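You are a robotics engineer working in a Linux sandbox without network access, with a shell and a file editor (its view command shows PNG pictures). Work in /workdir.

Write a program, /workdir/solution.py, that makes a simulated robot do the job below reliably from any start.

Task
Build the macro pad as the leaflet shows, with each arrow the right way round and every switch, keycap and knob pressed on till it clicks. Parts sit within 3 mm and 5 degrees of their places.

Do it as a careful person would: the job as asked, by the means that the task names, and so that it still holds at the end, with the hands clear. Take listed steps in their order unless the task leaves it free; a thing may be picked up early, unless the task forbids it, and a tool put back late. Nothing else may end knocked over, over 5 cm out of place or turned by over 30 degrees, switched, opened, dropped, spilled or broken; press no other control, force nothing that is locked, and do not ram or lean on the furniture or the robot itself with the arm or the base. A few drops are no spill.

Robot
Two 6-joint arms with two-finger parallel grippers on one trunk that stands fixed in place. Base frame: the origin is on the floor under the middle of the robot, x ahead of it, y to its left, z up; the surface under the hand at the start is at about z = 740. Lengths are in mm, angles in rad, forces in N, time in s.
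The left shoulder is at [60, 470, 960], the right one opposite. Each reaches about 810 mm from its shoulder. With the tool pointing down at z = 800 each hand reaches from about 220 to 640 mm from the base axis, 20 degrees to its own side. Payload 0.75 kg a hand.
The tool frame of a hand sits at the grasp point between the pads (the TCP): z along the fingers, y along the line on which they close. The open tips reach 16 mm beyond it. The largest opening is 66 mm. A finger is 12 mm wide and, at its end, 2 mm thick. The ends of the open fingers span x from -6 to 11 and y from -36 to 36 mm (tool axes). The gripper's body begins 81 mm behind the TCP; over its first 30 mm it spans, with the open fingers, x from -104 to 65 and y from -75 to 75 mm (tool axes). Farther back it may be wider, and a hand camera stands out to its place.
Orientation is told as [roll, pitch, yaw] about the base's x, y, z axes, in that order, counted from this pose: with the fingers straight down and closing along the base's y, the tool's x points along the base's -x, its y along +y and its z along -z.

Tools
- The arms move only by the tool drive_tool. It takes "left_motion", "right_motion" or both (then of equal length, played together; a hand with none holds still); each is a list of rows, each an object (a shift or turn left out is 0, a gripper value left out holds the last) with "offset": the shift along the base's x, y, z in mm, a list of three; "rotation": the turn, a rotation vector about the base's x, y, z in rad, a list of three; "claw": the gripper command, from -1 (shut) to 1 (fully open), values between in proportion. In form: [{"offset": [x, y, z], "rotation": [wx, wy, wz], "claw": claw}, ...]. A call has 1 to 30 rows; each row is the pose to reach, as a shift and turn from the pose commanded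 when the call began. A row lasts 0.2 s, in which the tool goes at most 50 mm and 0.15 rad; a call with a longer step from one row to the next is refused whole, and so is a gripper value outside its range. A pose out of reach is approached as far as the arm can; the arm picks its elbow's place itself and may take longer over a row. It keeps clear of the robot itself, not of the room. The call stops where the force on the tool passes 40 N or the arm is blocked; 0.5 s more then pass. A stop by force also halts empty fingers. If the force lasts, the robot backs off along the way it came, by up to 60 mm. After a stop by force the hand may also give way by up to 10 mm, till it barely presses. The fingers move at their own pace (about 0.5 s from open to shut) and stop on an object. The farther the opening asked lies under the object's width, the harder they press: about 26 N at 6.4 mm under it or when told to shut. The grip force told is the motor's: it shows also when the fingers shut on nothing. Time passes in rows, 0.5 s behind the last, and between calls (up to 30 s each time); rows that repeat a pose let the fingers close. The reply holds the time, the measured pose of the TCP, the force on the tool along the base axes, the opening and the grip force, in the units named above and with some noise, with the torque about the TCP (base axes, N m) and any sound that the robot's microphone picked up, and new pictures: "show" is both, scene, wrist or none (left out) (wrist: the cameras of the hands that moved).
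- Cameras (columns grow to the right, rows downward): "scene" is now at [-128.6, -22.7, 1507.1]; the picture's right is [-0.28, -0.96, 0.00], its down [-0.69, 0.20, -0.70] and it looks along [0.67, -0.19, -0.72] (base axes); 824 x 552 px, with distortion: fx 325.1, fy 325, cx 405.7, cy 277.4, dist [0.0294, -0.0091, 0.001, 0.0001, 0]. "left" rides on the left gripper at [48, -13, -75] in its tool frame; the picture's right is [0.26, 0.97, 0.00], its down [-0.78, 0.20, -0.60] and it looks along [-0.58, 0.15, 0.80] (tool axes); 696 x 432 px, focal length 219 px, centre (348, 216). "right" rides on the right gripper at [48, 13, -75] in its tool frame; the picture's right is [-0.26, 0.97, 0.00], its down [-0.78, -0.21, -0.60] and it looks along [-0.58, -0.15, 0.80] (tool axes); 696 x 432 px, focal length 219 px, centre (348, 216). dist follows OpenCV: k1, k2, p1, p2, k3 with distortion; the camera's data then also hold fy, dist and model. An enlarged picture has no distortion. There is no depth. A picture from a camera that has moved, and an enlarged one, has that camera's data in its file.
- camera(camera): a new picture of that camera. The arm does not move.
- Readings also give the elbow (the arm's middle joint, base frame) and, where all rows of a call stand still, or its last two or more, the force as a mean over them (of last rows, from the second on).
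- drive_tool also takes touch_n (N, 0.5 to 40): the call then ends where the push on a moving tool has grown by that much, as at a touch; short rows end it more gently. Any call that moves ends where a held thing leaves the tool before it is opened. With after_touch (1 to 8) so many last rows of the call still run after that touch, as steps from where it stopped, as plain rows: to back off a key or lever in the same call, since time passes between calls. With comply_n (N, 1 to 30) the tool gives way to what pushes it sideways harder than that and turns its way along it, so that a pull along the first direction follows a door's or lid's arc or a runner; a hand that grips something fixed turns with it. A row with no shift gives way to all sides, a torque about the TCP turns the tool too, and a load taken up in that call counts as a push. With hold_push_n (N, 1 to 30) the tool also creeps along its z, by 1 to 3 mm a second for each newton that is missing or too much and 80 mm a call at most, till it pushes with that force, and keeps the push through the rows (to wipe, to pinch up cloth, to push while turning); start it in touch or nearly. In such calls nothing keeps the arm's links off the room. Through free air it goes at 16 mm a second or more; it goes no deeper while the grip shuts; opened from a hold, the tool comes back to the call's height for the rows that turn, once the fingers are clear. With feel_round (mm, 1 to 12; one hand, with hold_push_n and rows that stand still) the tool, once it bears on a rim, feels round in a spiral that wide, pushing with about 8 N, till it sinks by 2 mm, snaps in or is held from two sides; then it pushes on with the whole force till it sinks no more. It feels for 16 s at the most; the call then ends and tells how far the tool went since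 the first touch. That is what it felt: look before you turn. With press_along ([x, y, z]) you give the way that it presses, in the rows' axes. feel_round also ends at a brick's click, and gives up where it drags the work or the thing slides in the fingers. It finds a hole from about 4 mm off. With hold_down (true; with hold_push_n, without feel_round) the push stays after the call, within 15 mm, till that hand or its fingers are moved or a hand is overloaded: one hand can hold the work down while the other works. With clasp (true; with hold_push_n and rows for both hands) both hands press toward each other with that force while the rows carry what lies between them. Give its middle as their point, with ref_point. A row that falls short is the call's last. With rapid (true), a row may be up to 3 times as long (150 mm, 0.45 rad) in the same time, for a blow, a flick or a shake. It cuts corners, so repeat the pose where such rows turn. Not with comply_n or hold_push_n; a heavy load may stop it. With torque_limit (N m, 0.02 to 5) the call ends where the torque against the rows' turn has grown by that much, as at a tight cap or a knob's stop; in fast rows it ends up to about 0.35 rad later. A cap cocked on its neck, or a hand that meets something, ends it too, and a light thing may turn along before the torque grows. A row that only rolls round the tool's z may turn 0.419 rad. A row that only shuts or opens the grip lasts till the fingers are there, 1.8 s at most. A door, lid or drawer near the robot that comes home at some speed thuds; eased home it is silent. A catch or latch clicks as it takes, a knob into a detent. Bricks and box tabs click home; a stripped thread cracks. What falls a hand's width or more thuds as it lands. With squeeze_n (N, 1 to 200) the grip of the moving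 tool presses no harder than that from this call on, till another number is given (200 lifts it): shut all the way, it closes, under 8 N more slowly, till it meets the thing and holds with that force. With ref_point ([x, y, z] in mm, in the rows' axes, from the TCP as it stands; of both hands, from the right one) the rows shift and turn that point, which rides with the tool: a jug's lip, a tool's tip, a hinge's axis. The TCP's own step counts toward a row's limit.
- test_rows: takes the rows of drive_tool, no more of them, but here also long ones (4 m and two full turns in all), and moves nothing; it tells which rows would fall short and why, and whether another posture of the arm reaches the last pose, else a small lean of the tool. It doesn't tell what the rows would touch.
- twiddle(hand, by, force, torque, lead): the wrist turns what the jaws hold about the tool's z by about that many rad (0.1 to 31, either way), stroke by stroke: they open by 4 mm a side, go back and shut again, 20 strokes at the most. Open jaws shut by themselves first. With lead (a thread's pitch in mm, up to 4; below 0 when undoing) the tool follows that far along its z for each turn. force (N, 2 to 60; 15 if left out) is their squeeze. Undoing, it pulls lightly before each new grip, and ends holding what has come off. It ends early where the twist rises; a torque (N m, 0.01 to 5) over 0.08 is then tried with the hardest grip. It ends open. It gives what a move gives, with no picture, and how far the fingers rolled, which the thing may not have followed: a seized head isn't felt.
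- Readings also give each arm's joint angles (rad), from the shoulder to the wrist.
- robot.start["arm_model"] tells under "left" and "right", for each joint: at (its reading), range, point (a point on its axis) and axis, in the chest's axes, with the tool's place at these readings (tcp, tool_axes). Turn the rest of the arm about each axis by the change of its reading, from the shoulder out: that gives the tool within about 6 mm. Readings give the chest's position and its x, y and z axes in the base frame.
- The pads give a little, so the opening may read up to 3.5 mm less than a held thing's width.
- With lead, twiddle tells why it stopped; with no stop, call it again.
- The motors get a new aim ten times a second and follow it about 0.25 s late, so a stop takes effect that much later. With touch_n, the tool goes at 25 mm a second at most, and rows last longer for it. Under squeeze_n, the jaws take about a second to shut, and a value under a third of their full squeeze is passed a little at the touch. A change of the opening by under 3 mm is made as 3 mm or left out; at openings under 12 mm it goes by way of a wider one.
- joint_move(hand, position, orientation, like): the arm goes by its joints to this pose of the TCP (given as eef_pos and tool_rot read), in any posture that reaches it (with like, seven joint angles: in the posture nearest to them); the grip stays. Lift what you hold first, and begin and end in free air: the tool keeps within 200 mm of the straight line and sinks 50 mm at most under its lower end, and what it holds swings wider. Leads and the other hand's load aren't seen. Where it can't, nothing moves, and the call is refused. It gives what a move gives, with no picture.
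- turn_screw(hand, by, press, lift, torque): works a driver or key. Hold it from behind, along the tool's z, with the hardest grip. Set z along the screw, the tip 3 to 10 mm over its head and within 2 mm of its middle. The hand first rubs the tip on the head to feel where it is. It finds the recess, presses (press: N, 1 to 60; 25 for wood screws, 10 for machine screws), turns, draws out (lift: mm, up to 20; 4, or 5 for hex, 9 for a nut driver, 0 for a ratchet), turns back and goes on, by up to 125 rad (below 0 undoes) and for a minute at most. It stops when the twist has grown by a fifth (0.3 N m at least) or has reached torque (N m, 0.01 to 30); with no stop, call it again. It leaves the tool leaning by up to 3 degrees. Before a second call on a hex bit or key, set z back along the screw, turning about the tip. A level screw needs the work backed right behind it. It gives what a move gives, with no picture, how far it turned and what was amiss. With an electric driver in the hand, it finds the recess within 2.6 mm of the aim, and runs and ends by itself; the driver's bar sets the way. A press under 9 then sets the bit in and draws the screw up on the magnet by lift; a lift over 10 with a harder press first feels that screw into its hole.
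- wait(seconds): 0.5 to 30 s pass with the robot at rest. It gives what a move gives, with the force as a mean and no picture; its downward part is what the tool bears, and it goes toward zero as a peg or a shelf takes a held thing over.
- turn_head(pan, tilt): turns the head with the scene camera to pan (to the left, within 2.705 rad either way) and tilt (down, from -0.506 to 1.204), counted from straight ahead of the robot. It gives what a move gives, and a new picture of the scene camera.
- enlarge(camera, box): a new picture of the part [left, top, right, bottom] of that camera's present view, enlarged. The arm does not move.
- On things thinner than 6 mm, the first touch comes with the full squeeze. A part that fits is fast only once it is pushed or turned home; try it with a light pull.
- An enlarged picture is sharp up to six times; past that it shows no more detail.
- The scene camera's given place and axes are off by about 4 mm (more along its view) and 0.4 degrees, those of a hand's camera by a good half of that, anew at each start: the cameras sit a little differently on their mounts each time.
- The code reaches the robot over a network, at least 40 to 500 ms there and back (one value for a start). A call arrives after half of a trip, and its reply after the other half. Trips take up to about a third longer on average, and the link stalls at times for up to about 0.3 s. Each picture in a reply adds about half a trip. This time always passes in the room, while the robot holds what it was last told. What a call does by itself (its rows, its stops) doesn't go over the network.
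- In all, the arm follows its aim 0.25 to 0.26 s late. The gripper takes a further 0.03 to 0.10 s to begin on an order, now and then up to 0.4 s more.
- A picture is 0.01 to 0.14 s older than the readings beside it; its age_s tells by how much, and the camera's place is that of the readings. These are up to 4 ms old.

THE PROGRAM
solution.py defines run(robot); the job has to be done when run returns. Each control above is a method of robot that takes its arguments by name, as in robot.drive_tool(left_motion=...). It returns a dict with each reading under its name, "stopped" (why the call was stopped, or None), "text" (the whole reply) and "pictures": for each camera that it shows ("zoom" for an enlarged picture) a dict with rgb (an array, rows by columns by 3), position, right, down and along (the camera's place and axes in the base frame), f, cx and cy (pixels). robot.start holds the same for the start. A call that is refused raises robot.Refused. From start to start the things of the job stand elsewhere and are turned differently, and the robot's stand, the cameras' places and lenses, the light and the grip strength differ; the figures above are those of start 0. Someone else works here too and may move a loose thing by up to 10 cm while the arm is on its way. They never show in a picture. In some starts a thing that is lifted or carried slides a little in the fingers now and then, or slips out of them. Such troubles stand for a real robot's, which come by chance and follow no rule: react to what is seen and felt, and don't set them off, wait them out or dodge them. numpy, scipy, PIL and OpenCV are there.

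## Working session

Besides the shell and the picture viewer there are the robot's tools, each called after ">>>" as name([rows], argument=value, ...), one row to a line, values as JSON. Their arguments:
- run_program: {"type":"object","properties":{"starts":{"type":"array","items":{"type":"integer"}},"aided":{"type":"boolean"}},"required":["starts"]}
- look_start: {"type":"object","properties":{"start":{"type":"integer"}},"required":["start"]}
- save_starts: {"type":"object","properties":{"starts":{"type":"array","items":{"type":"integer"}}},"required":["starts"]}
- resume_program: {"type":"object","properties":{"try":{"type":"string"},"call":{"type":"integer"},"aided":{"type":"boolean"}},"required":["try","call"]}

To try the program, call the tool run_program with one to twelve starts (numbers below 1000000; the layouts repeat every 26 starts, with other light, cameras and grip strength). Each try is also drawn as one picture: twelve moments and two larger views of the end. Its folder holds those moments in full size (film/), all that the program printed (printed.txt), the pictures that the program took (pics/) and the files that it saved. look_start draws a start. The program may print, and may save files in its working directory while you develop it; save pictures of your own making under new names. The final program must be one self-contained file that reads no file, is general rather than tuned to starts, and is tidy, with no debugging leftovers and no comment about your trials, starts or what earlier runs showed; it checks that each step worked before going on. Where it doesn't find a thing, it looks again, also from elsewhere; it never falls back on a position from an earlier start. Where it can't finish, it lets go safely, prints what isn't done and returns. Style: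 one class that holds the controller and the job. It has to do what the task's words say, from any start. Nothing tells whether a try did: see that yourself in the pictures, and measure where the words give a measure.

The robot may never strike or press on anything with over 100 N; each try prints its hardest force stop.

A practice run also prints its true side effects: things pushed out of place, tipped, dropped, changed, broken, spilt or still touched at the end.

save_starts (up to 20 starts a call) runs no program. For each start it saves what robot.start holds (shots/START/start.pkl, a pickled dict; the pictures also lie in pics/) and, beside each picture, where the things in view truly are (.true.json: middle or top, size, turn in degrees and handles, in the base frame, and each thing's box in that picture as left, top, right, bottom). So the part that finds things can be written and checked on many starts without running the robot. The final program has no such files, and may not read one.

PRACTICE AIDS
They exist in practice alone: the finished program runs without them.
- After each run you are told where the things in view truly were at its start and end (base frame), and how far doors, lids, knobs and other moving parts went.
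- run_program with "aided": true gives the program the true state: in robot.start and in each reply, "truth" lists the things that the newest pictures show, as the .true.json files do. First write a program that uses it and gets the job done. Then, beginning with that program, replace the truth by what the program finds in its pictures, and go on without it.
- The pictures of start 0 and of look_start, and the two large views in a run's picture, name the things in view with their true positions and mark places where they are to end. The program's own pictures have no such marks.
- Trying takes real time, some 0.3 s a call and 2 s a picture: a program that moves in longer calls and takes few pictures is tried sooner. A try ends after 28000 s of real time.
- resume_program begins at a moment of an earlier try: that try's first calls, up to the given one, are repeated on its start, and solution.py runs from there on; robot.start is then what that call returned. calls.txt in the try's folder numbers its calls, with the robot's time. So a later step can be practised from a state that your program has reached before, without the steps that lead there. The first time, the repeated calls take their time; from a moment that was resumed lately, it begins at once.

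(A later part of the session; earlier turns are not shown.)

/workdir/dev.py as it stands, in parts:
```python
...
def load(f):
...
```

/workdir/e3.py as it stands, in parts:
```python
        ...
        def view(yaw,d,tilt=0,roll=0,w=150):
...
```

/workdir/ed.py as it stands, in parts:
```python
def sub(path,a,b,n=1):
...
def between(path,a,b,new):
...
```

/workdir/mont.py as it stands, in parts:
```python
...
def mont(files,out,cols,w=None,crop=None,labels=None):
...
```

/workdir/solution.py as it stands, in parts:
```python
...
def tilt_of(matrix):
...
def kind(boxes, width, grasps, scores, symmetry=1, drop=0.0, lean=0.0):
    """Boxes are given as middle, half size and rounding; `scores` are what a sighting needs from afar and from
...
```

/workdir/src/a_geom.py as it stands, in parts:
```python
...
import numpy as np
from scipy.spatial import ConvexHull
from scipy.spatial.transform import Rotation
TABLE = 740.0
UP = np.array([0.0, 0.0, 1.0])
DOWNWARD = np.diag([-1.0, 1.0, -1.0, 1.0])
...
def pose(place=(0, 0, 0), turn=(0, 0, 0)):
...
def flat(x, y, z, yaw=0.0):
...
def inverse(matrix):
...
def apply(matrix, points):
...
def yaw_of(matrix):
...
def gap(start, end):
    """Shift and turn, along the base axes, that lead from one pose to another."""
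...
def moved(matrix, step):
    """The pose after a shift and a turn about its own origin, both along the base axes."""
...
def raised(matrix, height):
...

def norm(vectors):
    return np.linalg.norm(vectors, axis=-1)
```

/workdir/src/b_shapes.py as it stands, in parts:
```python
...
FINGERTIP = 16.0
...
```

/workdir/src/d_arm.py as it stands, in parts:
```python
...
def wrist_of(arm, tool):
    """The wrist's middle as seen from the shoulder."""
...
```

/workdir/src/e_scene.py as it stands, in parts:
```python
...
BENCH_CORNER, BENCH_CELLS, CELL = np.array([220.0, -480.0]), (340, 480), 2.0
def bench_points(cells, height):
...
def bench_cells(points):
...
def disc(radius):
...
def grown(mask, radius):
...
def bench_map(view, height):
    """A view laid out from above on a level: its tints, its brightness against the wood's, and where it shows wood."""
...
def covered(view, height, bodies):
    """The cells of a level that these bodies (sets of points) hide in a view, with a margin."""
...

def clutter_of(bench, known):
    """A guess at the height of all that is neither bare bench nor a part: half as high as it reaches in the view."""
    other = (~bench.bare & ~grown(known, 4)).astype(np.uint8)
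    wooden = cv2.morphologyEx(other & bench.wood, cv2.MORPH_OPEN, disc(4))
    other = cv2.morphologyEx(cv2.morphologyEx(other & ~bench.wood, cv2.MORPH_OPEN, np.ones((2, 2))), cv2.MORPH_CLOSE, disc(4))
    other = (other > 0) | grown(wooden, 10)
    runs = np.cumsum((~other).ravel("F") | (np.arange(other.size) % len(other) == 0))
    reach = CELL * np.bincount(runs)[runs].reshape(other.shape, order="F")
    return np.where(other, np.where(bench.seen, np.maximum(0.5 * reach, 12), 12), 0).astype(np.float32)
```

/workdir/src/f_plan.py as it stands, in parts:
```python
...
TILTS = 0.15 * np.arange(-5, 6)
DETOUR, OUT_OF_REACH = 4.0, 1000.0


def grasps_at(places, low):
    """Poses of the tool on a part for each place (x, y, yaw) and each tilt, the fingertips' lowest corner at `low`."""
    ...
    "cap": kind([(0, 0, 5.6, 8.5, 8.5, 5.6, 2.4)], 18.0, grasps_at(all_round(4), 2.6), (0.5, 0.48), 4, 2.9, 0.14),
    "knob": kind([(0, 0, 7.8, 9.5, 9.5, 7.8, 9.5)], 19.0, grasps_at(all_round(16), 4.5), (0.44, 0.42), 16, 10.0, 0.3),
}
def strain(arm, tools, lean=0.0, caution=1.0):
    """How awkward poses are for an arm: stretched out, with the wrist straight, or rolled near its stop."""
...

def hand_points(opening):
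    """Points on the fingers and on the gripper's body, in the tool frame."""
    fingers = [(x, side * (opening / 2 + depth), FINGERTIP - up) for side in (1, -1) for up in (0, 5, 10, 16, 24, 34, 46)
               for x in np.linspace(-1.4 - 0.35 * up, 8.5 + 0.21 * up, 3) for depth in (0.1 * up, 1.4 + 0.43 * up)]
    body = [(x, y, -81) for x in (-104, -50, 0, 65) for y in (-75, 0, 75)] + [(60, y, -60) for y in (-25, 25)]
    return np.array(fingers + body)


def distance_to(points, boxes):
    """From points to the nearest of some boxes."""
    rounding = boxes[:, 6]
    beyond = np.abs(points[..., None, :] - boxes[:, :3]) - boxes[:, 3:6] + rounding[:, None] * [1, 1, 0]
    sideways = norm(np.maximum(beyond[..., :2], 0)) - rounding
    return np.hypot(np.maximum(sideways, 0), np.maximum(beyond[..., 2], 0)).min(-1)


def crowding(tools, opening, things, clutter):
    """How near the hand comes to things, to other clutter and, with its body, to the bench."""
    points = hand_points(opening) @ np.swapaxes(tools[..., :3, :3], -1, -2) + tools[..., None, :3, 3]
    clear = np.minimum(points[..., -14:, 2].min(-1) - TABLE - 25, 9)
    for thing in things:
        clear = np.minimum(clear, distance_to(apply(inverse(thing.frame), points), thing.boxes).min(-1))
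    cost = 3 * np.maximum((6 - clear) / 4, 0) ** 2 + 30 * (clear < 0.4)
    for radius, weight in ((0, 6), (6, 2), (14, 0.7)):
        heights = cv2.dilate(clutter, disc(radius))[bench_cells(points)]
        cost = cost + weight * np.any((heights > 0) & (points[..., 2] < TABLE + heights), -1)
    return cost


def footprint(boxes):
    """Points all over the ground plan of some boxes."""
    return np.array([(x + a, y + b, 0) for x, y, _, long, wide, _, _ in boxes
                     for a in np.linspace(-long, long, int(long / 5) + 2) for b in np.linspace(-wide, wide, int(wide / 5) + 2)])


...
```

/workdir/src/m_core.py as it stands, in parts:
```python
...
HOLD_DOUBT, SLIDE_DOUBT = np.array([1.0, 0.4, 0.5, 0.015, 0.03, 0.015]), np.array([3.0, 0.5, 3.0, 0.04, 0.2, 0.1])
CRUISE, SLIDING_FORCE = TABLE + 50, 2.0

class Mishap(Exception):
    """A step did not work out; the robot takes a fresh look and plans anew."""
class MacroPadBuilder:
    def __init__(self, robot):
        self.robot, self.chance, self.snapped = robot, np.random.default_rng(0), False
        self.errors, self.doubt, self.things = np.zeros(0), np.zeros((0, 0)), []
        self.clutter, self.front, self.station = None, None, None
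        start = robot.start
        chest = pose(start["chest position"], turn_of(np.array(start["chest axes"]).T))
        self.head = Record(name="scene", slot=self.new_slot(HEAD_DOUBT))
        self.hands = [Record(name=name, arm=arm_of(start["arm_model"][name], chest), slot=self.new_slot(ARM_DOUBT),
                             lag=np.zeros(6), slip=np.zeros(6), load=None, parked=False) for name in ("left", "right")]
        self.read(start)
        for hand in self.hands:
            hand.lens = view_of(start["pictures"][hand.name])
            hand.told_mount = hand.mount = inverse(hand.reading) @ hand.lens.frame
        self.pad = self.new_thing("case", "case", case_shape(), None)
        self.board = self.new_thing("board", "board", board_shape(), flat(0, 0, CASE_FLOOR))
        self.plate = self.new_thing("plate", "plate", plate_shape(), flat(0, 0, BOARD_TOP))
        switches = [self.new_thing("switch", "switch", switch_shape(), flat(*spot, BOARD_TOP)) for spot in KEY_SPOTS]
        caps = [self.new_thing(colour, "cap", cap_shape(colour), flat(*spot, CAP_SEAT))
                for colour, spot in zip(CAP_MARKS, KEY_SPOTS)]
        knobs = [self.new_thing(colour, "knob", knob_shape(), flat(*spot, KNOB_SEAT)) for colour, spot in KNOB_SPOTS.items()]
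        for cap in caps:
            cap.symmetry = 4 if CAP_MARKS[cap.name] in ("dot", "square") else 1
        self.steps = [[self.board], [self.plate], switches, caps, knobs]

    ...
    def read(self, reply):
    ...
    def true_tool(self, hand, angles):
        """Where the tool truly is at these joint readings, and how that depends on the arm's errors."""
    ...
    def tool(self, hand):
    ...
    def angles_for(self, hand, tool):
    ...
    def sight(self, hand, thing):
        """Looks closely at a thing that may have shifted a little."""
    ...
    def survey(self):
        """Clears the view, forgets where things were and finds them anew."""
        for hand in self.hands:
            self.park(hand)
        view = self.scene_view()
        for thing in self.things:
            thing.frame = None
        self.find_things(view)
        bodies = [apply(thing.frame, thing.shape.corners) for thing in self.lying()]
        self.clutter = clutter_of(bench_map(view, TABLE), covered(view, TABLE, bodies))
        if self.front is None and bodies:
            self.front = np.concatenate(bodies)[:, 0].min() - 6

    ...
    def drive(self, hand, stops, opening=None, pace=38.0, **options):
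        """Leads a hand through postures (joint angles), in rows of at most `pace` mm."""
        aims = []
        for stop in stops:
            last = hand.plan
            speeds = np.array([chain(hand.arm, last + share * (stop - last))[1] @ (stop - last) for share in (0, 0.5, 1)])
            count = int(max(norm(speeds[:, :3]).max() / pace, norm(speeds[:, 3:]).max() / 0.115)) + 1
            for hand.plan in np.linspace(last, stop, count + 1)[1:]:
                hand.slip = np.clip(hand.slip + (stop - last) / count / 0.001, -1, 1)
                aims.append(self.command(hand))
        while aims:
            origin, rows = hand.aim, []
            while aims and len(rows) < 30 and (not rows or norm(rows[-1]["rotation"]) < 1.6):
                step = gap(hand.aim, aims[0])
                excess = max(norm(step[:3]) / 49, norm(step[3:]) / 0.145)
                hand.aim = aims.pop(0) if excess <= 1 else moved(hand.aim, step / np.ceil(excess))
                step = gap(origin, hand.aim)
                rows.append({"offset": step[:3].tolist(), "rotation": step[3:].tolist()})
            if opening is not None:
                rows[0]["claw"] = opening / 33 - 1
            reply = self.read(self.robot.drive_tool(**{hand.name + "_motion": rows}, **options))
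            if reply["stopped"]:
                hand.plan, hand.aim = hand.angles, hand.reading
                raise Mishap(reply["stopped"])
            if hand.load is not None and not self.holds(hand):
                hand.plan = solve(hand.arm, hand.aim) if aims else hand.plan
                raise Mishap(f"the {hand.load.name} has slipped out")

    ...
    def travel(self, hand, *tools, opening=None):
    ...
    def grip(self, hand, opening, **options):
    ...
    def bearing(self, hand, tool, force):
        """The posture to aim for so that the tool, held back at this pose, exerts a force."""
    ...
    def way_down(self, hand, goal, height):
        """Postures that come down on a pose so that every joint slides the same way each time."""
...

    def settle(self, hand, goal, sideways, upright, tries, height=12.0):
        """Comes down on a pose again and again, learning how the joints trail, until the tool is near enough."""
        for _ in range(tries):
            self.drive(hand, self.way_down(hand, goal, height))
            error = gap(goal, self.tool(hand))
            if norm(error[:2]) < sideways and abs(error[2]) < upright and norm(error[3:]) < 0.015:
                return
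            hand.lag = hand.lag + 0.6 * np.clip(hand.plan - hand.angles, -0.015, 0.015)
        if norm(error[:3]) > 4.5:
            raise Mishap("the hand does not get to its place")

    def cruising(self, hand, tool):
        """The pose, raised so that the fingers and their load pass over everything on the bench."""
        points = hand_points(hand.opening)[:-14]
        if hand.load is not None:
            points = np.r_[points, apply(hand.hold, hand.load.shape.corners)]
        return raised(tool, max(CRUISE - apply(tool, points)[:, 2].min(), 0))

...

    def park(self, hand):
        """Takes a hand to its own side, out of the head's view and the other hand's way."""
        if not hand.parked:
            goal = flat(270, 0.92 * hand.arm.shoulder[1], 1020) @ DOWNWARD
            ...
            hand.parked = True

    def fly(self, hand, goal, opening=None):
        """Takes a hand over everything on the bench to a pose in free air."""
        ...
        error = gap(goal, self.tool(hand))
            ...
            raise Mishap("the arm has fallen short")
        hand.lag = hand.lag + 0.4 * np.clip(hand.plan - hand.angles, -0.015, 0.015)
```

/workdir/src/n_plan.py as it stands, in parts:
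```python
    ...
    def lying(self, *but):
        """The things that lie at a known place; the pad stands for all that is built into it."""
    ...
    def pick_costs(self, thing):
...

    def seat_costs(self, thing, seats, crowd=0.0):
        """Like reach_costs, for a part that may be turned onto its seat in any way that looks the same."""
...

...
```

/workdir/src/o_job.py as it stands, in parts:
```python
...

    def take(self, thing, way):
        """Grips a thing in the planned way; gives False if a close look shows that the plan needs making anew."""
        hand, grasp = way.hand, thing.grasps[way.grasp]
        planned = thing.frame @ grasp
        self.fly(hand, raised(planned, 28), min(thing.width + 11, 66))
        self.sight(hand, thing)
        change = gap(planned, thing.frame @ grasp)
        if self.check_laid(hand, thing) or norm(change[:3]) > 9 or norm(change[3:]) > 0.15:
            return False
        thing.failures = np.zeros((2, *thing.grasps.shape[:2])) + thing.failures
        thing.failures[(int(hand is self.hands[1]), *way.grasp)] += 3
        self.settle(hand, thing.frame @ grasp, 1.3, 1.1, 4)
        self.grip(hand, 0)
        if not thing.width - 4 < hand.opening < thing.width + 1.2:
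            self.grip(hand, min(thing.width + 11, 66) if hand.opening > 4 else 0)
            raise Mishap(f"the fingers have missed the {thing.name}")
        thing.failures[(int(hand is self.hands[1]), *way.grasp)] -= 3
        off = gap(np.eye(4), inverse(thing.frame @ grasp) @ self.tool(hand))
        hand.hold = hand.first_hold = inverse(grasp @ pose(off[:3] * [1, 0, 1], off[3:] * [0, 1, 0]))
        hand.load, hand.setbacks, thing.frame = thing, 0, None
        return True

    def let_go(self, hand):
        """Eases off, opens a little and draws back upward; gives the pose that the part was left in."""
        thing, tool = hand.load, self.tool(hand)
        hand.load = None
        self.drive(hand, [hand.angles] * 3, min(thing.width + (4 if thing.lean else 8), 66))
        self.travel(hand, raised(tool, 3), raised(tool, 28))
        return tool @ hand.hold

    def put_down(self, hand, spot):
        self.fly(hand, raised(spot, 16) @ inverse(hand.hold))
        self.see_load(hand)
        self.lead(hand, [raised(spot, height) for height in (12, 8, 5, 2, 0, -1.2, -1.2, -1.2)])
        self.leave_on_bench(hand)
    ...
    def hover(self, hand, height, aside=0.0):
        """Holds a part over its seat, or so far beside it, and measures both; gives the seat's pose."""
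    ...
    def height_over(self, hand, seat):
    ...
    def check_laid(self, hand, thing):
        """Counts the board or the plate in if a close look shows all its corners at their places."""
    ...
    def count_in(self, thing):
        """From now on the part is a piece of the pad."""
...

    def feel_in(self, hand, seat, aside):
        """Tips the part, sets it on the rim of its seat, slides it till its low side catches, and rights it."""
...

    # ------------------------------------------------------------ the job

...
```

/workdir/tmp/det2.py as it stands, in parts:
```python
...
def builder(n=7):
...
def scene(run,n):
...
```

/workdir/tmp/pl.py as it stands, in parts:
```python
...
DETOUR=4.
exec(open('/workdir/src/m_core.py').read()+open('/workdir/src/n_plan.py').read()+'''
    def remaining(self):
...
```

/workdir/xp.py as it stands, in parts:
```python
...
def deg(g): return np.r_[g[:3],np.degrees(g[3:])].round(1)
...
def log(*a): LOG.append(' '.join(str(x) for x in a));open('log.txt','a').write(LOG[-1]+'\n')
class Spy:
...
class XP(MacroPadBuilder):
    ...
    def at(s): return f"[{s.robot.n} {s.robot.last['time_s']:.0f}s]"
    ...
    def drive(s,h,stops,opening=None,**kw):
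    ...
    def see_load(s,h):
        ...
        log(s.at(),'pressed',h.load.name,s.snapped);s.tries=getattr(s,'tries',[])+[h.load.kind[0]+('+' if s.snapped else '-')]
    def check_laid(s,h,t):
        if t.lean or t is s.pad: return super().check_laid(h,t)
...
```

```bash
cd /workdir && cat ed.py && python3 - <<'E'
from ed import *
# hand model and clutter
between('src/f_plan.py','def hand_points(opening):','def distance_to(','''def hand_points(opening):
    """Points on the fingers and, last, on the gripper's body, in the tool frame."""
    fingers = [(x, side * (opening / 2 + depth), FINGERTIP - up) for side in (1, -1) for up in (0, 5, 10, 16, 24, 34, 46, 66)
               for x in np.linspace(-1.4 - 0.35 * up, 8.5 + 0.28 * up, 3) for depth in (0.1 * up, 1.4 + 0.4 * up)]
    return np.r_[fingers, HAND_BODY]


''')
sub('src/f_plan.py','DETOUR, OUT_OF_REACH = 4.0, 1000.0\n','''DETOUR, OUT_OF_REACH = 4.0, 1000.0
HAND_BODY = np.array([(side * (35 - 0.2 * abs(y)), y, -81) for side in (1, -1) for y in range(-75, 76, 25)]
                     + [(x, y, z) for x, z in ((45, -71), (65, -78), (-64, -92), (-104, -100)) for y in (-23, 0, 23)])
''')
between('src/f_plan.py','def crowding(','def footprint(','''def crowding(tools, opening, things, clutter):
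    """How near the hand comes to things, to other clutter and, with its body, to the bench."""
    points = hand_points(opening) @ np.swapaxes(tools[..., :3, :3], -1, -2) + tools[..., None, :3, 3]
    clear = np.minimum(points[..., -len(HAND_BODY):, 2].min(-1) - TABLE - 14, 9)
    for thing in things:
        clear = np.minimum(clear, distance_to(apply(inverse(thing.frame), points), thing.boxes).min(-1))
    cost = 3 * np.maximum((6 - clear) / 4, 0) ** 2 + 30 * (clear < 0.4)
    for radius, weight in ((0, 5), (6, 2), (14, 0.7)):
        heights = cv2.dilate(clutter, disc(radius))[bench_cells(points)]
        intrusion = np.where(heights > 0, TABLE + heights + 2 + radius / 2 - points[..., 2], 0).max(-1)
        cost = cost + weight * np.clip(intrusion / 10, 0, 4)
    return cost


''')
s=open('src/e_scene.py').read();i=s.index('def clutter_of(')
open('src/e_scene.py','w').write(s[:i]+'''def clutter_of(bench, known, eye):
    """A guess at the height of all that is neither bare bench nor a part, from how much of the bench it hides."""
    other = (~bench.bare & ~grown(known, 4)).astype(np.uint8)
    wooden = cv2.morphologyEx(other & bench.wood, cv2.MORPH_OPEN, disc(4))
    other = cv2.morphologyEx(cv2.morphologyEx(other & ~bench.wood, cv2.MORPH_OPEN, np.ones((2, 2))), cv2.MORPH_CLOSE, disc(4))
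    other = (other > 0) | grown(wooden, 10)
    solid, utmost, cells = other & bench.seen, np.zeros(BENCH_CELLS), np.moveaxis(np.indices(BENCH_CELLS), 0, -1)
    for height in range(5, 200, 5):
        ray = bench_points(cells, TABLE + height) - eye
        solid &= other[bench_cells(eye + ray * (eye[2] - TABLE) / (eye[2] - TABLE - height))]
        utmost += 5 * solid
    runs = np.cumsum((~other).ravel("F") | (np.arange(other.size) % len(other) == 0)).reshape(other.shape, order="F")
    peaks = np.zeros(runs.max() + 1)
    np.maximum.at(peaks, runs, utmost)
    return np.where(other, np.clip(0.55 * peaks[runs], 12, np.maximum(utmost, 12)), 0).astype(np.float32)
''')
sub('src/m_core.py','covered(view, TABLE, bodies))','covered(view, TABLE, bodies), view.frame[:3, 3])')
sub('src/m_core.py','self.clutter, self.front, self.station = None, None, None','self.clutter, self.front, self.station = np.zeros(BENCH_CELLS, np.float32), None, None')
between('src/m_core.py','    def cruising(self','    def park(self','''    def headroom(self, hand, tool):
        """How far a pose has to be raised so that the hand and its load pass over everything on the bench."""
        points = hand_points(hand.opening)
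        if hand.load is not None:
            points = np.r_[points, apply(hand.hold, hand.load.shape.corners)]
        points = apply(tool, points)
        tops = np.clip(cv2.dilate(self.clutter, disc(16))[bench_cells(points)] + 22, 50, 115)
        return max((TABLE + tops - points[:, 2]).max(), 0)

    def way_across(self, hand, goal):
        """Postures that lead from over the hand's place to over a goal."""
        here = self.true_tool(hand, hand.plan)[0]
        step = gap(here, goal)
        if norm(step[:2]) < 12 and norm(step[3:]) < 0.15:
            return []
        start, end = (self.angles_for(hand, raised(tool, self.headroom(hand, tool))) for tool in (here, goal))
        count = 2 + int(max(norm(step[:3]) / 60, np.abs(end - start).max() / 0.45))
        tools = [self.true_tool(hand, angles)[0] for angles in np.linspace(start, end, count)]
        lifts = maximum_filter1d([self.headroom(hand, tool) for tool in tools], 3)
        return [self.angles_for(hand, raised(tool, lift)) for tool, lift in zip(tools, lifts)]

''')
sub('src/a_geom.py','from scipy.spatial import ConvexHull','from scipy.ndimage import maximum_filter1d\nfrom scipy.spatial import ConvexHull')
sub('src/m_core.py','CRUISE, SLIDING_FORCE = TABLE + 50, 2.0','SLIDING_FORCE = 2.0')
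between('src/m_core.py','    def settle(self','    def headroom(self','''    def learn_lag(self, hand, share):
        hand.lag = np.clip(hand.lag + share * np.clip(hand.plan - hand.angles, -0.012, 0.012), -0.012, 0.012)

    def settle(self, hand, goal, within, tries, height=12.0):
        """Comes down on a pose again and again, learning how the joints trail, until the tool is near enough:
        across the fingers' line, along it and in height."""
        axes = np.array([np.cross(goal[:3, 1], UP), goal[:3, 1], UP])
        for _ in range(tries):
            self.drive(hand, self.way_down(hand, goal, height))
            error = gap(goal, self.tool(hand))
            if norm((axes @ error[:3] / within)[:2]) < 1 and abs(error[2]) < within[2] and norm(error[3:]) < 0.015:
                return
            self.learn_lag(hand, 0.6)
        if norm(error[:2]) > 4.5 or abs(error[2]) > 6:
            raise Mishap("the hand does not get to its place")

''')
sub('src/m_core.py','        hand.lag = hand.lag + 0.4 * np.clip(hand.plan - hand.angles, -0.015, 0.015)','        self.learn_lag(hand, 0.4)')
sub('src/m_core.py','hand.plan, hand.aim = hand.angles, hand.reading\n','hand.plan, hand.aim, hand.lag = hand.angles, hand.reading, np.zeros(6)\n')
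sub('src/m_core.py','self.steps = [[self.board], [self.plate], switches, caps, knobs]','self.steps = [[self.board], [self.plate], switches, caps[1::3], caps[::3] + caps[2::3], knobs]')
sub('src/f_plan.py','(0.44, 0.42), 16','(0.44, 0.36), 16')
E
grep -n 'hand_points\|CRUISE\|settle(' src/*.py xp.py
```

```text
def sub(path,a,b,n=1):
    s=open(path).read(); assert s.count(a)>=1,(path,a); open(path,'w').write(s.replace(a,b,n))
def between(path,a,b,new):
    s=open(path).read(); i=s.index(a); j=len(s) if b is None else s.index(b,i+1); open(path,'w').write(s[:i]+new+s[j:])
src/f_plan.py:65:def hand_points(opening):
src/f_plan.py:82:    points = hand_points(opening) @ np.swapaxes(tools[..., :3, :3], -1, -2) + tools[..., None, :3, 3]
src/m_core.py:371:    def settle(self, hand, goal, within, tries, height=12.0):
src/m_core.py:386:        points = hand_points(hand.opening)
src/o_job.py:15:        self.settle(hand, thing.frame @ grasp, 1.3, 1.1, 4)
src/o_job.py:115:        self.settle(hand, tipped(1.6, rim + 1.6, 1), 0.9, 1.3, 3, 8)
src/o_job.py:157:        self.settle(hand, tipped(2.3, 3.5), 0.9, 1.5, 3, 10)
```

```bash
cd /workdir && python3 - <<'E'
from ed import *
f='src/o_job.py'
between(f,'    def take(self','    def put_down(self','''    def take(self, thing, way):
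        """Grips a thing in the planned way; gives False if a close look shows that the plan needs making anew."""
        hand, grasp = way.hand, thing.grasps[way.grasp]
        planned = thing.frame @ grasp
        opening = self.opening_for(thing, planned)
        self.fly(hand, raised(planned, 28), opening)
        self.sight(hand, thing)
        change = gap(planned, thing.frame @ grasp)
        if self.check_laid(hand, thing) or norm(change[:3]) > 9 or norm(change[3:]) > 0.15:
            return False
        thing.failures = np.zeros((2, *thing.grasps.shape[:2])) + thing.failures
        thing.failures[(int(hand is self.hands[1]), *way.grasp)] += 3
        self.settle(hand, raised(thing.frame @ grasp, 14), (2.2, 2.2, 2.5), 3, 8)
        self.settle(hand, thing.frame @ grasp, (1.2, 2.0, 1.1), 4, 14)
        self.grip(hand, 0)
        if not thing.width - 4 < hand.opening < thing.width + 1.2:
            self.grip(hand, opening if hand.opening > 4 else 0)
            raise Mishap(f"the fingers have missed the {thing.name}")
        thing.failures[(int(hand is self.hands[1]), *way.grasp)] -= 3
        off = gap(np.eye(4), inverse(thing.frame @ grasp) @ self.tool(hand))
        hand.hold = hand.first_hold = inverse(grasp @ pose(off[:3] * [1, 0, 1], off[3:] * [0, 1, 0]))
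        hand.load, hand.setbacks, thing.frame = thing, 0, None
        return True

    def let_go(self, hand):
        """Eases off, opens a little and draws back upward; gives the pose that the part was left in."""
        thing, tool = hand.load, self.tool(hand)
        self.drive(hand, [hand.angles] * 2)
        hand.load = None
        self.grip(hand, min(thing.width + (3.5 if thing.lean else 8), 66))
        self.travel(hand, raised(tool, 3), raised(tool, 28))
        return tool @ hand.hold

''')
sub(f,'rim + 1.6, 1), 0.9, 1.3, 3, 8)','rim + 1.6, 1), (0.9, 0.9, 1.3), 3, 8)')
between(f,'    def feel_in(self','    # ------------------------------------------------------------ the job','''    def feel_in(self, hand, seat, preload=5.0, thrust=3.0):
        """Tips the part, sets it on the rim of its seat, slides it till its low side catches, and rights it.
        Gives the height at which it met the rim."""
        thing, inward = hand.load, unit((hand.arm.shoulder - seat[:3, 3]) * [1, 1, 0])
        low = inward if thing.kind == "knob" else unit(seat[:3, :2] @ np.where(inward @ seat[:3, :2] < 0, -1, 1))
        sense = 1 if thing.kind == "switch" else -1
        weight, push = -preload * UP, sense * (2.2 * low + thrust * inward)

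        def tipped(short, height, share=1.0):
            step = np.r_[(thing.drop + height) * UP - short * sense * low, share * thing.lean * np.cross(UP, low)]
            return moved(seat, step) @ inverse(hand.hold)

        self.settle(hand, tipped(2.3, 3.5), (0.9, 0.9, 1.5), 3, 10)
        self.drive(hand, [self.bearing(hand, tipped(2.3, height), share * weight)
                          for height, share in ((2, 0), (0.5, 0), (0, 0.3), (0, 0.7), (0, 1), (0, 1), (0, 1))])
        rim = self.height_over(hand, seat)
        self.drive(hand, [self.bearing(hand, tipped(2.3 * max(1 - 1.6 * share, 0), 0), weight + share * push)
                          for share in np.r_[np.linspace(0.08, 1, 13), 1, 1]])
        self.drive(hand, [self.bearing(hand, tipped(0, -share, 1 - share), weight + min(2 - 1.6 * share, 1) * push)
                          for share in np.r_[np.linspace(0.15, 1, 7), 1, 1]])
        return rim

    def follow_down(self, hand, seat):
        """Follows a part straight down as long as it sinks freely; gives how high it then stands."""
        upright = moved(seat, (self.tool(hand) @ hand.hold - seat)[:3, 3] * [1, 1, 0]) @ inverse(hand.hold)
        last = np.inf
        while 2.5 < (height := self.height_over(hand, seat)) < last - 1:
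            depths, last = np.linspace(height, max(height - 4, 0.5), 3), height
            self.drive(hand, [self.bearing(hand, raised(upright, depth), -2 * UP) for depth in np.r_[depths, depths[[-1, -1]]]])
        return height

    def press(self, hand, forces):
        """Pushes straight down, harder and harder, till something snaps."""
        start = self.tool(hand)
        for force in forces:
            if not self.snapped:
                self.drive(hand, [self.bearing(hand, raised(start, (self.tool(hand) - start)[2, 3]), -force * UP)] * 4)

    def press_with_fingertips(self, hand, thing):
        """Pushes home a part that stands on its seat."""
        self.grip(hand, 0)
        tool = self.tool(hand)
        tip = apply(tool, (3.5 - np.clip(40 * tool[2, 0], -4.9, 4.9), 0, FINGERTIP))
        goal = moved(tool, apply(self.pad.frame @ thing.seat, (0, 0, thing.shape.corners[:, 2].max() + 1.5)) - tip)
        self.settle(hand, raised(goal, 5), (1.2, 1.2, 2), 3, 8)
        self.drive(hand, [self.bearing(hand, raised(goal, height), -force * UP)
                          for height, force in ((3, 0), (1, 0), (-1, 1), (-3, 2), (-3, 2), (-3, 2))])
        self.press(hand, (9, 16, 22, 27))
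        self.drive(hand, [hand.angles] * 2)
        self.travel(hand, raised(self.tool(hand), 25))

    def snap_on(self, hand):
        thing, self.snapped = hand.load, False
        for _ in range(3):
            seat = self.hover(hand, thing.drop + 20)
            rim = self.feel_in(hand, seat)
            sunk = rim - self.follow_down(hand, seat) > 0.5 * thing.drop
            if sunk or thing.kind == "cap":
                self.press(hand, (7, 14) if thing.kind == "knob" else (7, 14, 20))
            if self.snapped or sunk and thing.kind != "cap":
                self.let_go(hand)
                if not self.snapped:
                    self.press_with_fingertips(hand, thing)
                if not self.snapped:
                    raise Mishap(f"the {thing.name} stands on its seat but does not snap")
                return self.count_in(thing)
            self.drive(hand, [hand.angles] * 2)
            self.travel(hand, raised(self.tool(hand), thing.drop + 4))
        hand.setbacks += 1
        raise Mishap(f"the {thing.name} does not find its seat")

''')
sub('src/a_geom.py','def norm(vectors):\n    return np.linalg.norm(vectors, axis=-1)\n','def norm(vectors):\n    return np.linalg.norm(vectors, axis=-1)\n\n\ndef unit(vectors):\n    return vectors / norm(vectors)[..., None]\n')
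sub('src/n_plan.py','    def seat_costs(self','''    def opening_for(self, thing, tool):
        """How wide to open for a grasp: the wider the safer, as far as there is room."""
        openings = np.minimum(thing.width + np.array([18, 14, 11]), 66)
        costs = [crowding(tool, opening, self.lying(thing), self.clutter) for opening in openings]
        return openings[np.argmin(np.add(costs, (0, 0.5, 1)))]

    def seat_costs(self''')
E
python3 - <<'E'
import sys;sys.path.insert(0,'/workdir/tmp')
from det2 import *
ims=[]
for run,n in (('runs/035_start6',476),('runs/035_start11',376),('runs/035_start2',332)):
    s=builder();ck=[f for f in sorted(glob.glob(run+'/ck_*.ck')) if int(f[-7:-3])>=n][0];s.__dict__.update(pickle.load(open(ck,'rb')))
    sc=[int(f[-8:-4]) for f in sorted(glob.glob(run+'/scene_*.jpg')) if int(f[-8:-4])<=n][-1]
    v=scene(run,sc);bodies=[apply(t.frame,t.shape.corners) for t in s.lying()]
    t0=time.time();s.clutter=clutter_of(bench_map(v,TABLE),covered(v,TABLE,bodies),v.frame[:3,3]);print(time.time()-t0)
    ims.append(cv2.applyColorMap(np.clip(s.clutter[::-1,::-1]*2.2,0,255).astype(np.uint8),cv2.COLORMAP_TURBO)[...,::-1])
    t=s.things[-1];c=s.pick_costs(t)
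    print(t.frame[:2,3],s.clutter[bench_cells(np.array([[530.,-160],[570,-160],[610,-160],[630,-170],[570,-190]]))])
    for i in np.argsort(c.ravel())[:5]:
        h,p,k=np.unravel_index(i,c.shape);T=t.frame@t.grasps[p,k];P=apply(T,hand_points(30));box=np.array([(570,-190,776,47,35,36,0)],float)
        print(h,p,TILTS[k].round(2),c[h,p,k].round(1),'strain',strain(s.hands[h].arm,T).round(1),'yaw',round(np.degrees(yaw_of(T@DOWNWARD))),'true clear',distance_to(P,box).min().round(1))
mont(ims,'tmp/m.png',3,600)
E
```

```text
0.18505024909973145
[ 656.242 -106.31 ] [85.25 85.25 75.   60.   85.25]
1 0 -0.75 29.4 strain 3.6 yaw 1 true clear 0.0
1 8 0.75 31.5 strain 3.6 yaw -179 true clear 0.0
1 1 -0.6 35.2 strain 3.6 yaw 23 true clear 0.0
1 2 -0.6 35.7 strain 4.0 yaw 46 true clear 0.0
1 10 0.6 37.0 strain 4.2 yaw -134 true clear 0.0
0.14606499671936035
[ 567.387 -117.   ] [ 85.25  85.25  75.    55.   107.25]
1 7 0.75 10.9 strain 1.3 yaw 157 true clear 8.9
1 15 -0.75 14.5 strain 1.5 yaw -23 true clear 8.3
1 15 -0.6 18.7 strain 2.0 yaw -23 true clear 6.4
1 7 0.6 19.8 strain 1.9 yaw 157 true clear 5.9
1 7 0.45 20.3 strain 2.9 yaw 157 true clear 4.5
0.12891530990600586
[619.068 -26.586] [0. 0. 0. 0. 0.]
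1 1 -0.75 7.0 strain 3.8 yaw 22 true clear 30.1
1 2 -0.75 7.5 strain 4.3 yaw 45 true clear 21.1
1 9 0.75 8.4 strain 4.2 yaw -158 true clear 28.4
1 10 0.75 8.4 strain 5.2 yaw -135 true clear 2.9
0 15 -0.15 1000.1 strain 1000.0 yaw -23 true clear 64.8
```

View /workdir/tmp/m.png

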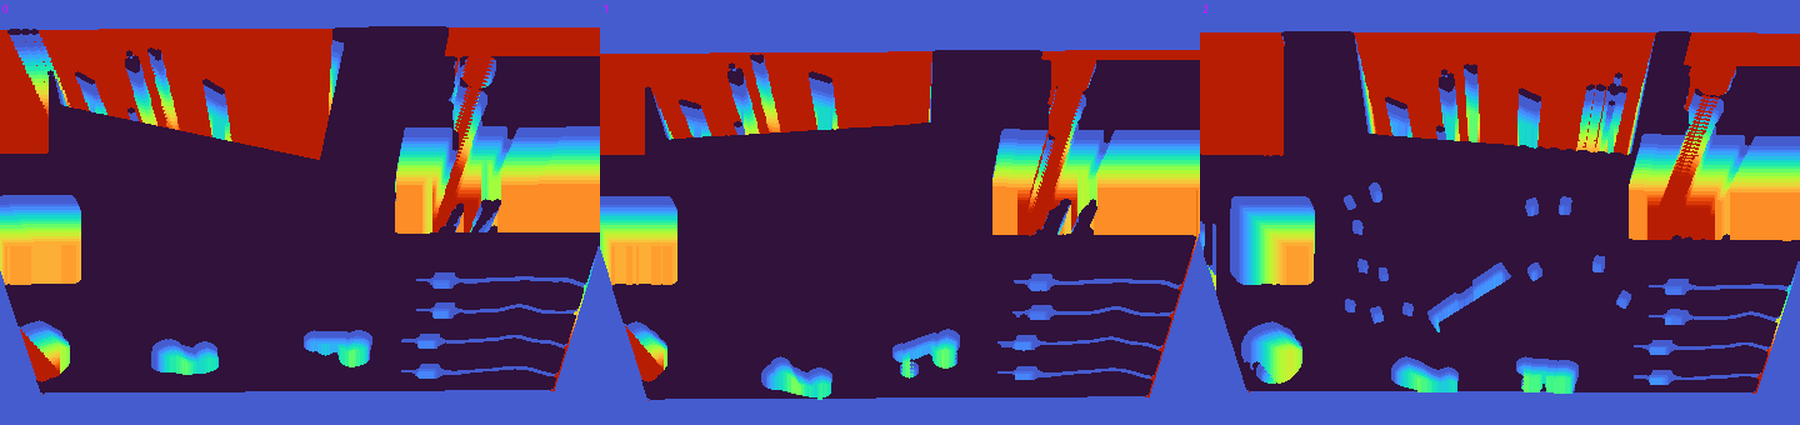

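```bash
cd /workdir && python3 - <<'E'
from ed import *
sub('src/e_scene.py','''    other = (other > 0) | grown(wooden, 10)
    solid, utmost, cells = other & bench.seen, np.zeros(BENCH_CELLS), np.moveaxis(np.indices(BENCH_CELLS), 0, -1)
''','''    other, cells = other > 0, np.moveaxis(np.indices(BENCH_CELLS), 0, -1)
    solid, utmost = other & bench.seen, np.zeros(BENCH_CELLS)
''')
sub('src/e_scene.py','solid &= other[bench_cells','solid &= (other & bench.seen)[bench_cells')
sub('src/e_scene.py','    return np.where(other, np.clip(0.55 * peaks[runs], 12, np.maximum(utmost, 12)), 0).astype(np.float32)\n','''    heights = np.maximum(np.minimum(0.5 * peaks[runs], utmost), 12) * other
    return np.maximum(heights, 18 * grown(wooden, 10)).astype(np.float32)
''')
E
python3 - <<'E'
import sys;sys.path.insert(0,'/workdir/tmp')
from det2 import *
s=builder(6);arm=s.hands[1].arm
def sd(P):
    b=np.abs(P-(570,-190,776))-(47,35,36);return np.min(norm(np.maximum(b,0))+np.minimum(b.max(-1),0))
for low in (4.5,8):
  for maxspan in (589,597):
    R=[]
    for yaw in np.radians(np.arange(-180,180,4)):
        for tilt in np.arange(-1.1,1.11,0.05):
            T=flat(655,-104,740+low+4.6*abs(np.sin(tilt))+2.5*np.cos(tilt),yaw)@pose(turn=(0,tilt,0))@DOWNWARD@flat(-3,0,2.5-16)
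            if norm(wrist_of(arm,T))>maxspan: continue
            P=apply(T,hand_points(28))
            if P[-26:,2].min()<748: continue
            R.append((round(sd(P),1),round(np.degrees(yaw)),round(tilt,2),round(P[-26:,2].min()-740),round(float(strain(arm,T,0,0)),1)))
    print(low,maxspan,[tuple(map(float,r)) for r in sorted(R,reverse=True)[:6]])
E
```

```text
4.5 589 [(-0.8, 8.0, -0.65, 45.0, 4.1), (-1.8, 12.0, -0.65, 45.0, 3.6), (-2.1, -168.0, 0.6, 42.0, 4.6), (-4.0, 16.0, -0.6, 50.0, 4.1), (-4.3, 4.0, -0.7, 39.0, 3.8), (-4.4, -168.0, 0.65, 35.0, 3.7)]
4.5 597 [(1.9, 8.0, -0.6, 50.0, 5.1), (1.7, -172.0, 0.55, 50.0, 6.2), (1.0, 0.0, -0.65, 45.0, 5.5), (-0.7, -172.0, 0.6, 42.0, 5.1), (-0.7, -176.0, 0.6, 42.0, 5.7), (-0.8, 8.0, -0.65, 45.0, 4.1)]
8 589 [(1.6, 8.0, -0.65, 48.0, 4.0), (1.5, -172.0, 0.6, 46.0, 5.1), (-0.9, -172.0, 0.65, 38.0, 4.1), (-0.9, -176.0, 0.65, 38.0, 4.7), (-1.0, 8.0, -0.7, 43.0, 3.2), (-1.0, 4.0, -0.7, 43.0, 3.8)]
8 597 [(2.9, 0.0, -0.65, 48.0, 5.5), (2.8, -176.0, 0.6, 46.0, 5.7), (2.7, 4.0, -0.65, 48.0, 4.7), (2.2, -4.0, -0.7, 43.0, 5.5), (1.9, 8.0, -0.6, 53.0, 5.1), (1.7, -172.0, 0.55, 53.0, 6.2)]
```

```bash
cd /workdir && python3 - <<'E'
from ed import *
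sub('src/m_core.py','abs(error[2]) > 6:','abs(error[2]) > 9:')
between('xp.py','    def feel_in(','    def check_laid(','''    def feel_in(s,h,seat,*a):
        T=seat@inverse(h.hold);log(s.at(),'feel',h.load.name,'span',round(norm(wrist_of(h.arm,T))),'q',s.angles_for(h,T),'tilt',round(np.pi-tilt_of(T),2),a);s.ref=seat
        s.tries=getattr(s,'tries',[])+[h.load.kind[0]]
        return super().feel_in(h,seat,*a)
    def let_go(s,h):
        s.ref=None;return super().let_go(h)
    def hover(s,h,*a):
        s.ref=None;return super().hover(h,*a)
    def press(s,h,forces):
        super().press(h,forces);log(s.at(),'pressed',h.load and h.load.name,s.snapped);s.tries+=[('+' if s.snapped else '-') if h.load else ('!' if s.snapped else '?')]
''')
E
cat > e18.py <<'E'
class XQ(XP):
    def old_feel(self, hand, seat):
        thing = hand.load;self.ref=seat;log(self.at(),'feel',thing.name,'old')
        low = (hand.arm.shoulder - seat[:3, 3]) * [1, 1, 0]
        if thing.kind != "knob":
            low = seat[:3, :2] @ np.where(low @ seat[:3, :2] < 0, -1, 1)
        low /= norm(low)
        back = low if thing.kind == "switch" else -low
        rim = raised(seat, thing.drop)
        deep, force = (1.5, 3.0) if thing.kind == "knob" else (0.9, 2.2)
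        def tipped(short, height, share=1.0):
            return moved(rim, np.r_[height * UP - short * back, share * thing.lean * np.cross(UP, low)]) @ inverse(hand.hold)
        self.settle(hand, tipped(2.3, 3.5), (0.9,0.9,1.5), 3, 10)
        self.drive(hand, [self.angles_for(hand, tipped(2.3, height)) for height in (2, 0.5, -deep, -deep, -deep)])
        z=self.height_over(hand,seat)
        self.drive(hand, [self.bearing(hand, tipped(2.3 * max(1 - 1.4 * share, 0), -deep - share), share * force * back)
                          for share in np.r_[np.linspace(0.08, 1, 13), 1, 1]])
        self.drive(hand, [self.bearing(hand, tipped(0, -deep - 1 - 1.6 * share, 1 - share), min(2 - 2 * share, 1) * force * back)
                          for share in np.r_[np.linspace(0.15, 1, 7), 1, 1]])
        return z
    def snap_on(s,h):
        t=h.load;s.snapped=False
        if not getattr(t,'tested',0):
          t.tested=1;first=s.chance.integers(4)
          for k in range({'switch':4,'cap':2,'knob':8}[t.kind]):
            seat=s.hover(h,t.drop+20);hold=h.hold
            v=int(first+k)%4;off=s.chance.uniform(-1,1,2);aim=seat@flat(*off,0);n=s.robot.n
            rim=s.old_feel(h,aim) if v==0 else s.feel_in(h,aim,*[(3.5,2),(5,3),(5,1.2)][v-1])
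            z0=s.height_over(h,seat);z=s.follow_down(h,aim)
            c=[x for x in s.robot.truth or [] if norm(np.array(x['centre'][:2])-seat[:2,3])<12 and {'switch':'key switch','cap':'keycap','knob':'knob'}[t.kind] in x['name']]
            inward=unit((h.arm.shoulder-seat[:3,3])*[1,1,0]);d=aim[:3,3]-seat[:3,3]
            row=dict(kind=t.kind,v=v,n=n,rad=d@inward,tan=d@np.cross(UP,inward),rim=rim,z0=z0,z=z,true=(c[0]['centre'][2],c[0]['tilt']) if c else None,snapped=s.snapped,tilt=np.pi-tilt_of(s.tool(h)),skew=float(np.abs(inward@seat[:3,:2]).max()))
            if not s.snapped:
                s.drive(h,[h.angles]*2);s.travel(h,raised(s.tool(h),t.drop+6));s.ref=None;s.see_load(h);row['slid']=deg(gap(hold,h.hold)).tolist()
            open('trials.jsonl','a').write(json.dumps(row)+'\n')
            if s.snapped: s.let_go(h);return s.count_in(t)
        super().snap_on(h)
def run(robot):
    s=XQ(Spy(robot))
    s.run()
    print('real',round(time.time()-s.robot.t0))
E
cat src/[a-z]_*.py xp.py e18.py > solution.py; python3 -m py_compile solution.py
```

```text
(no output)
```

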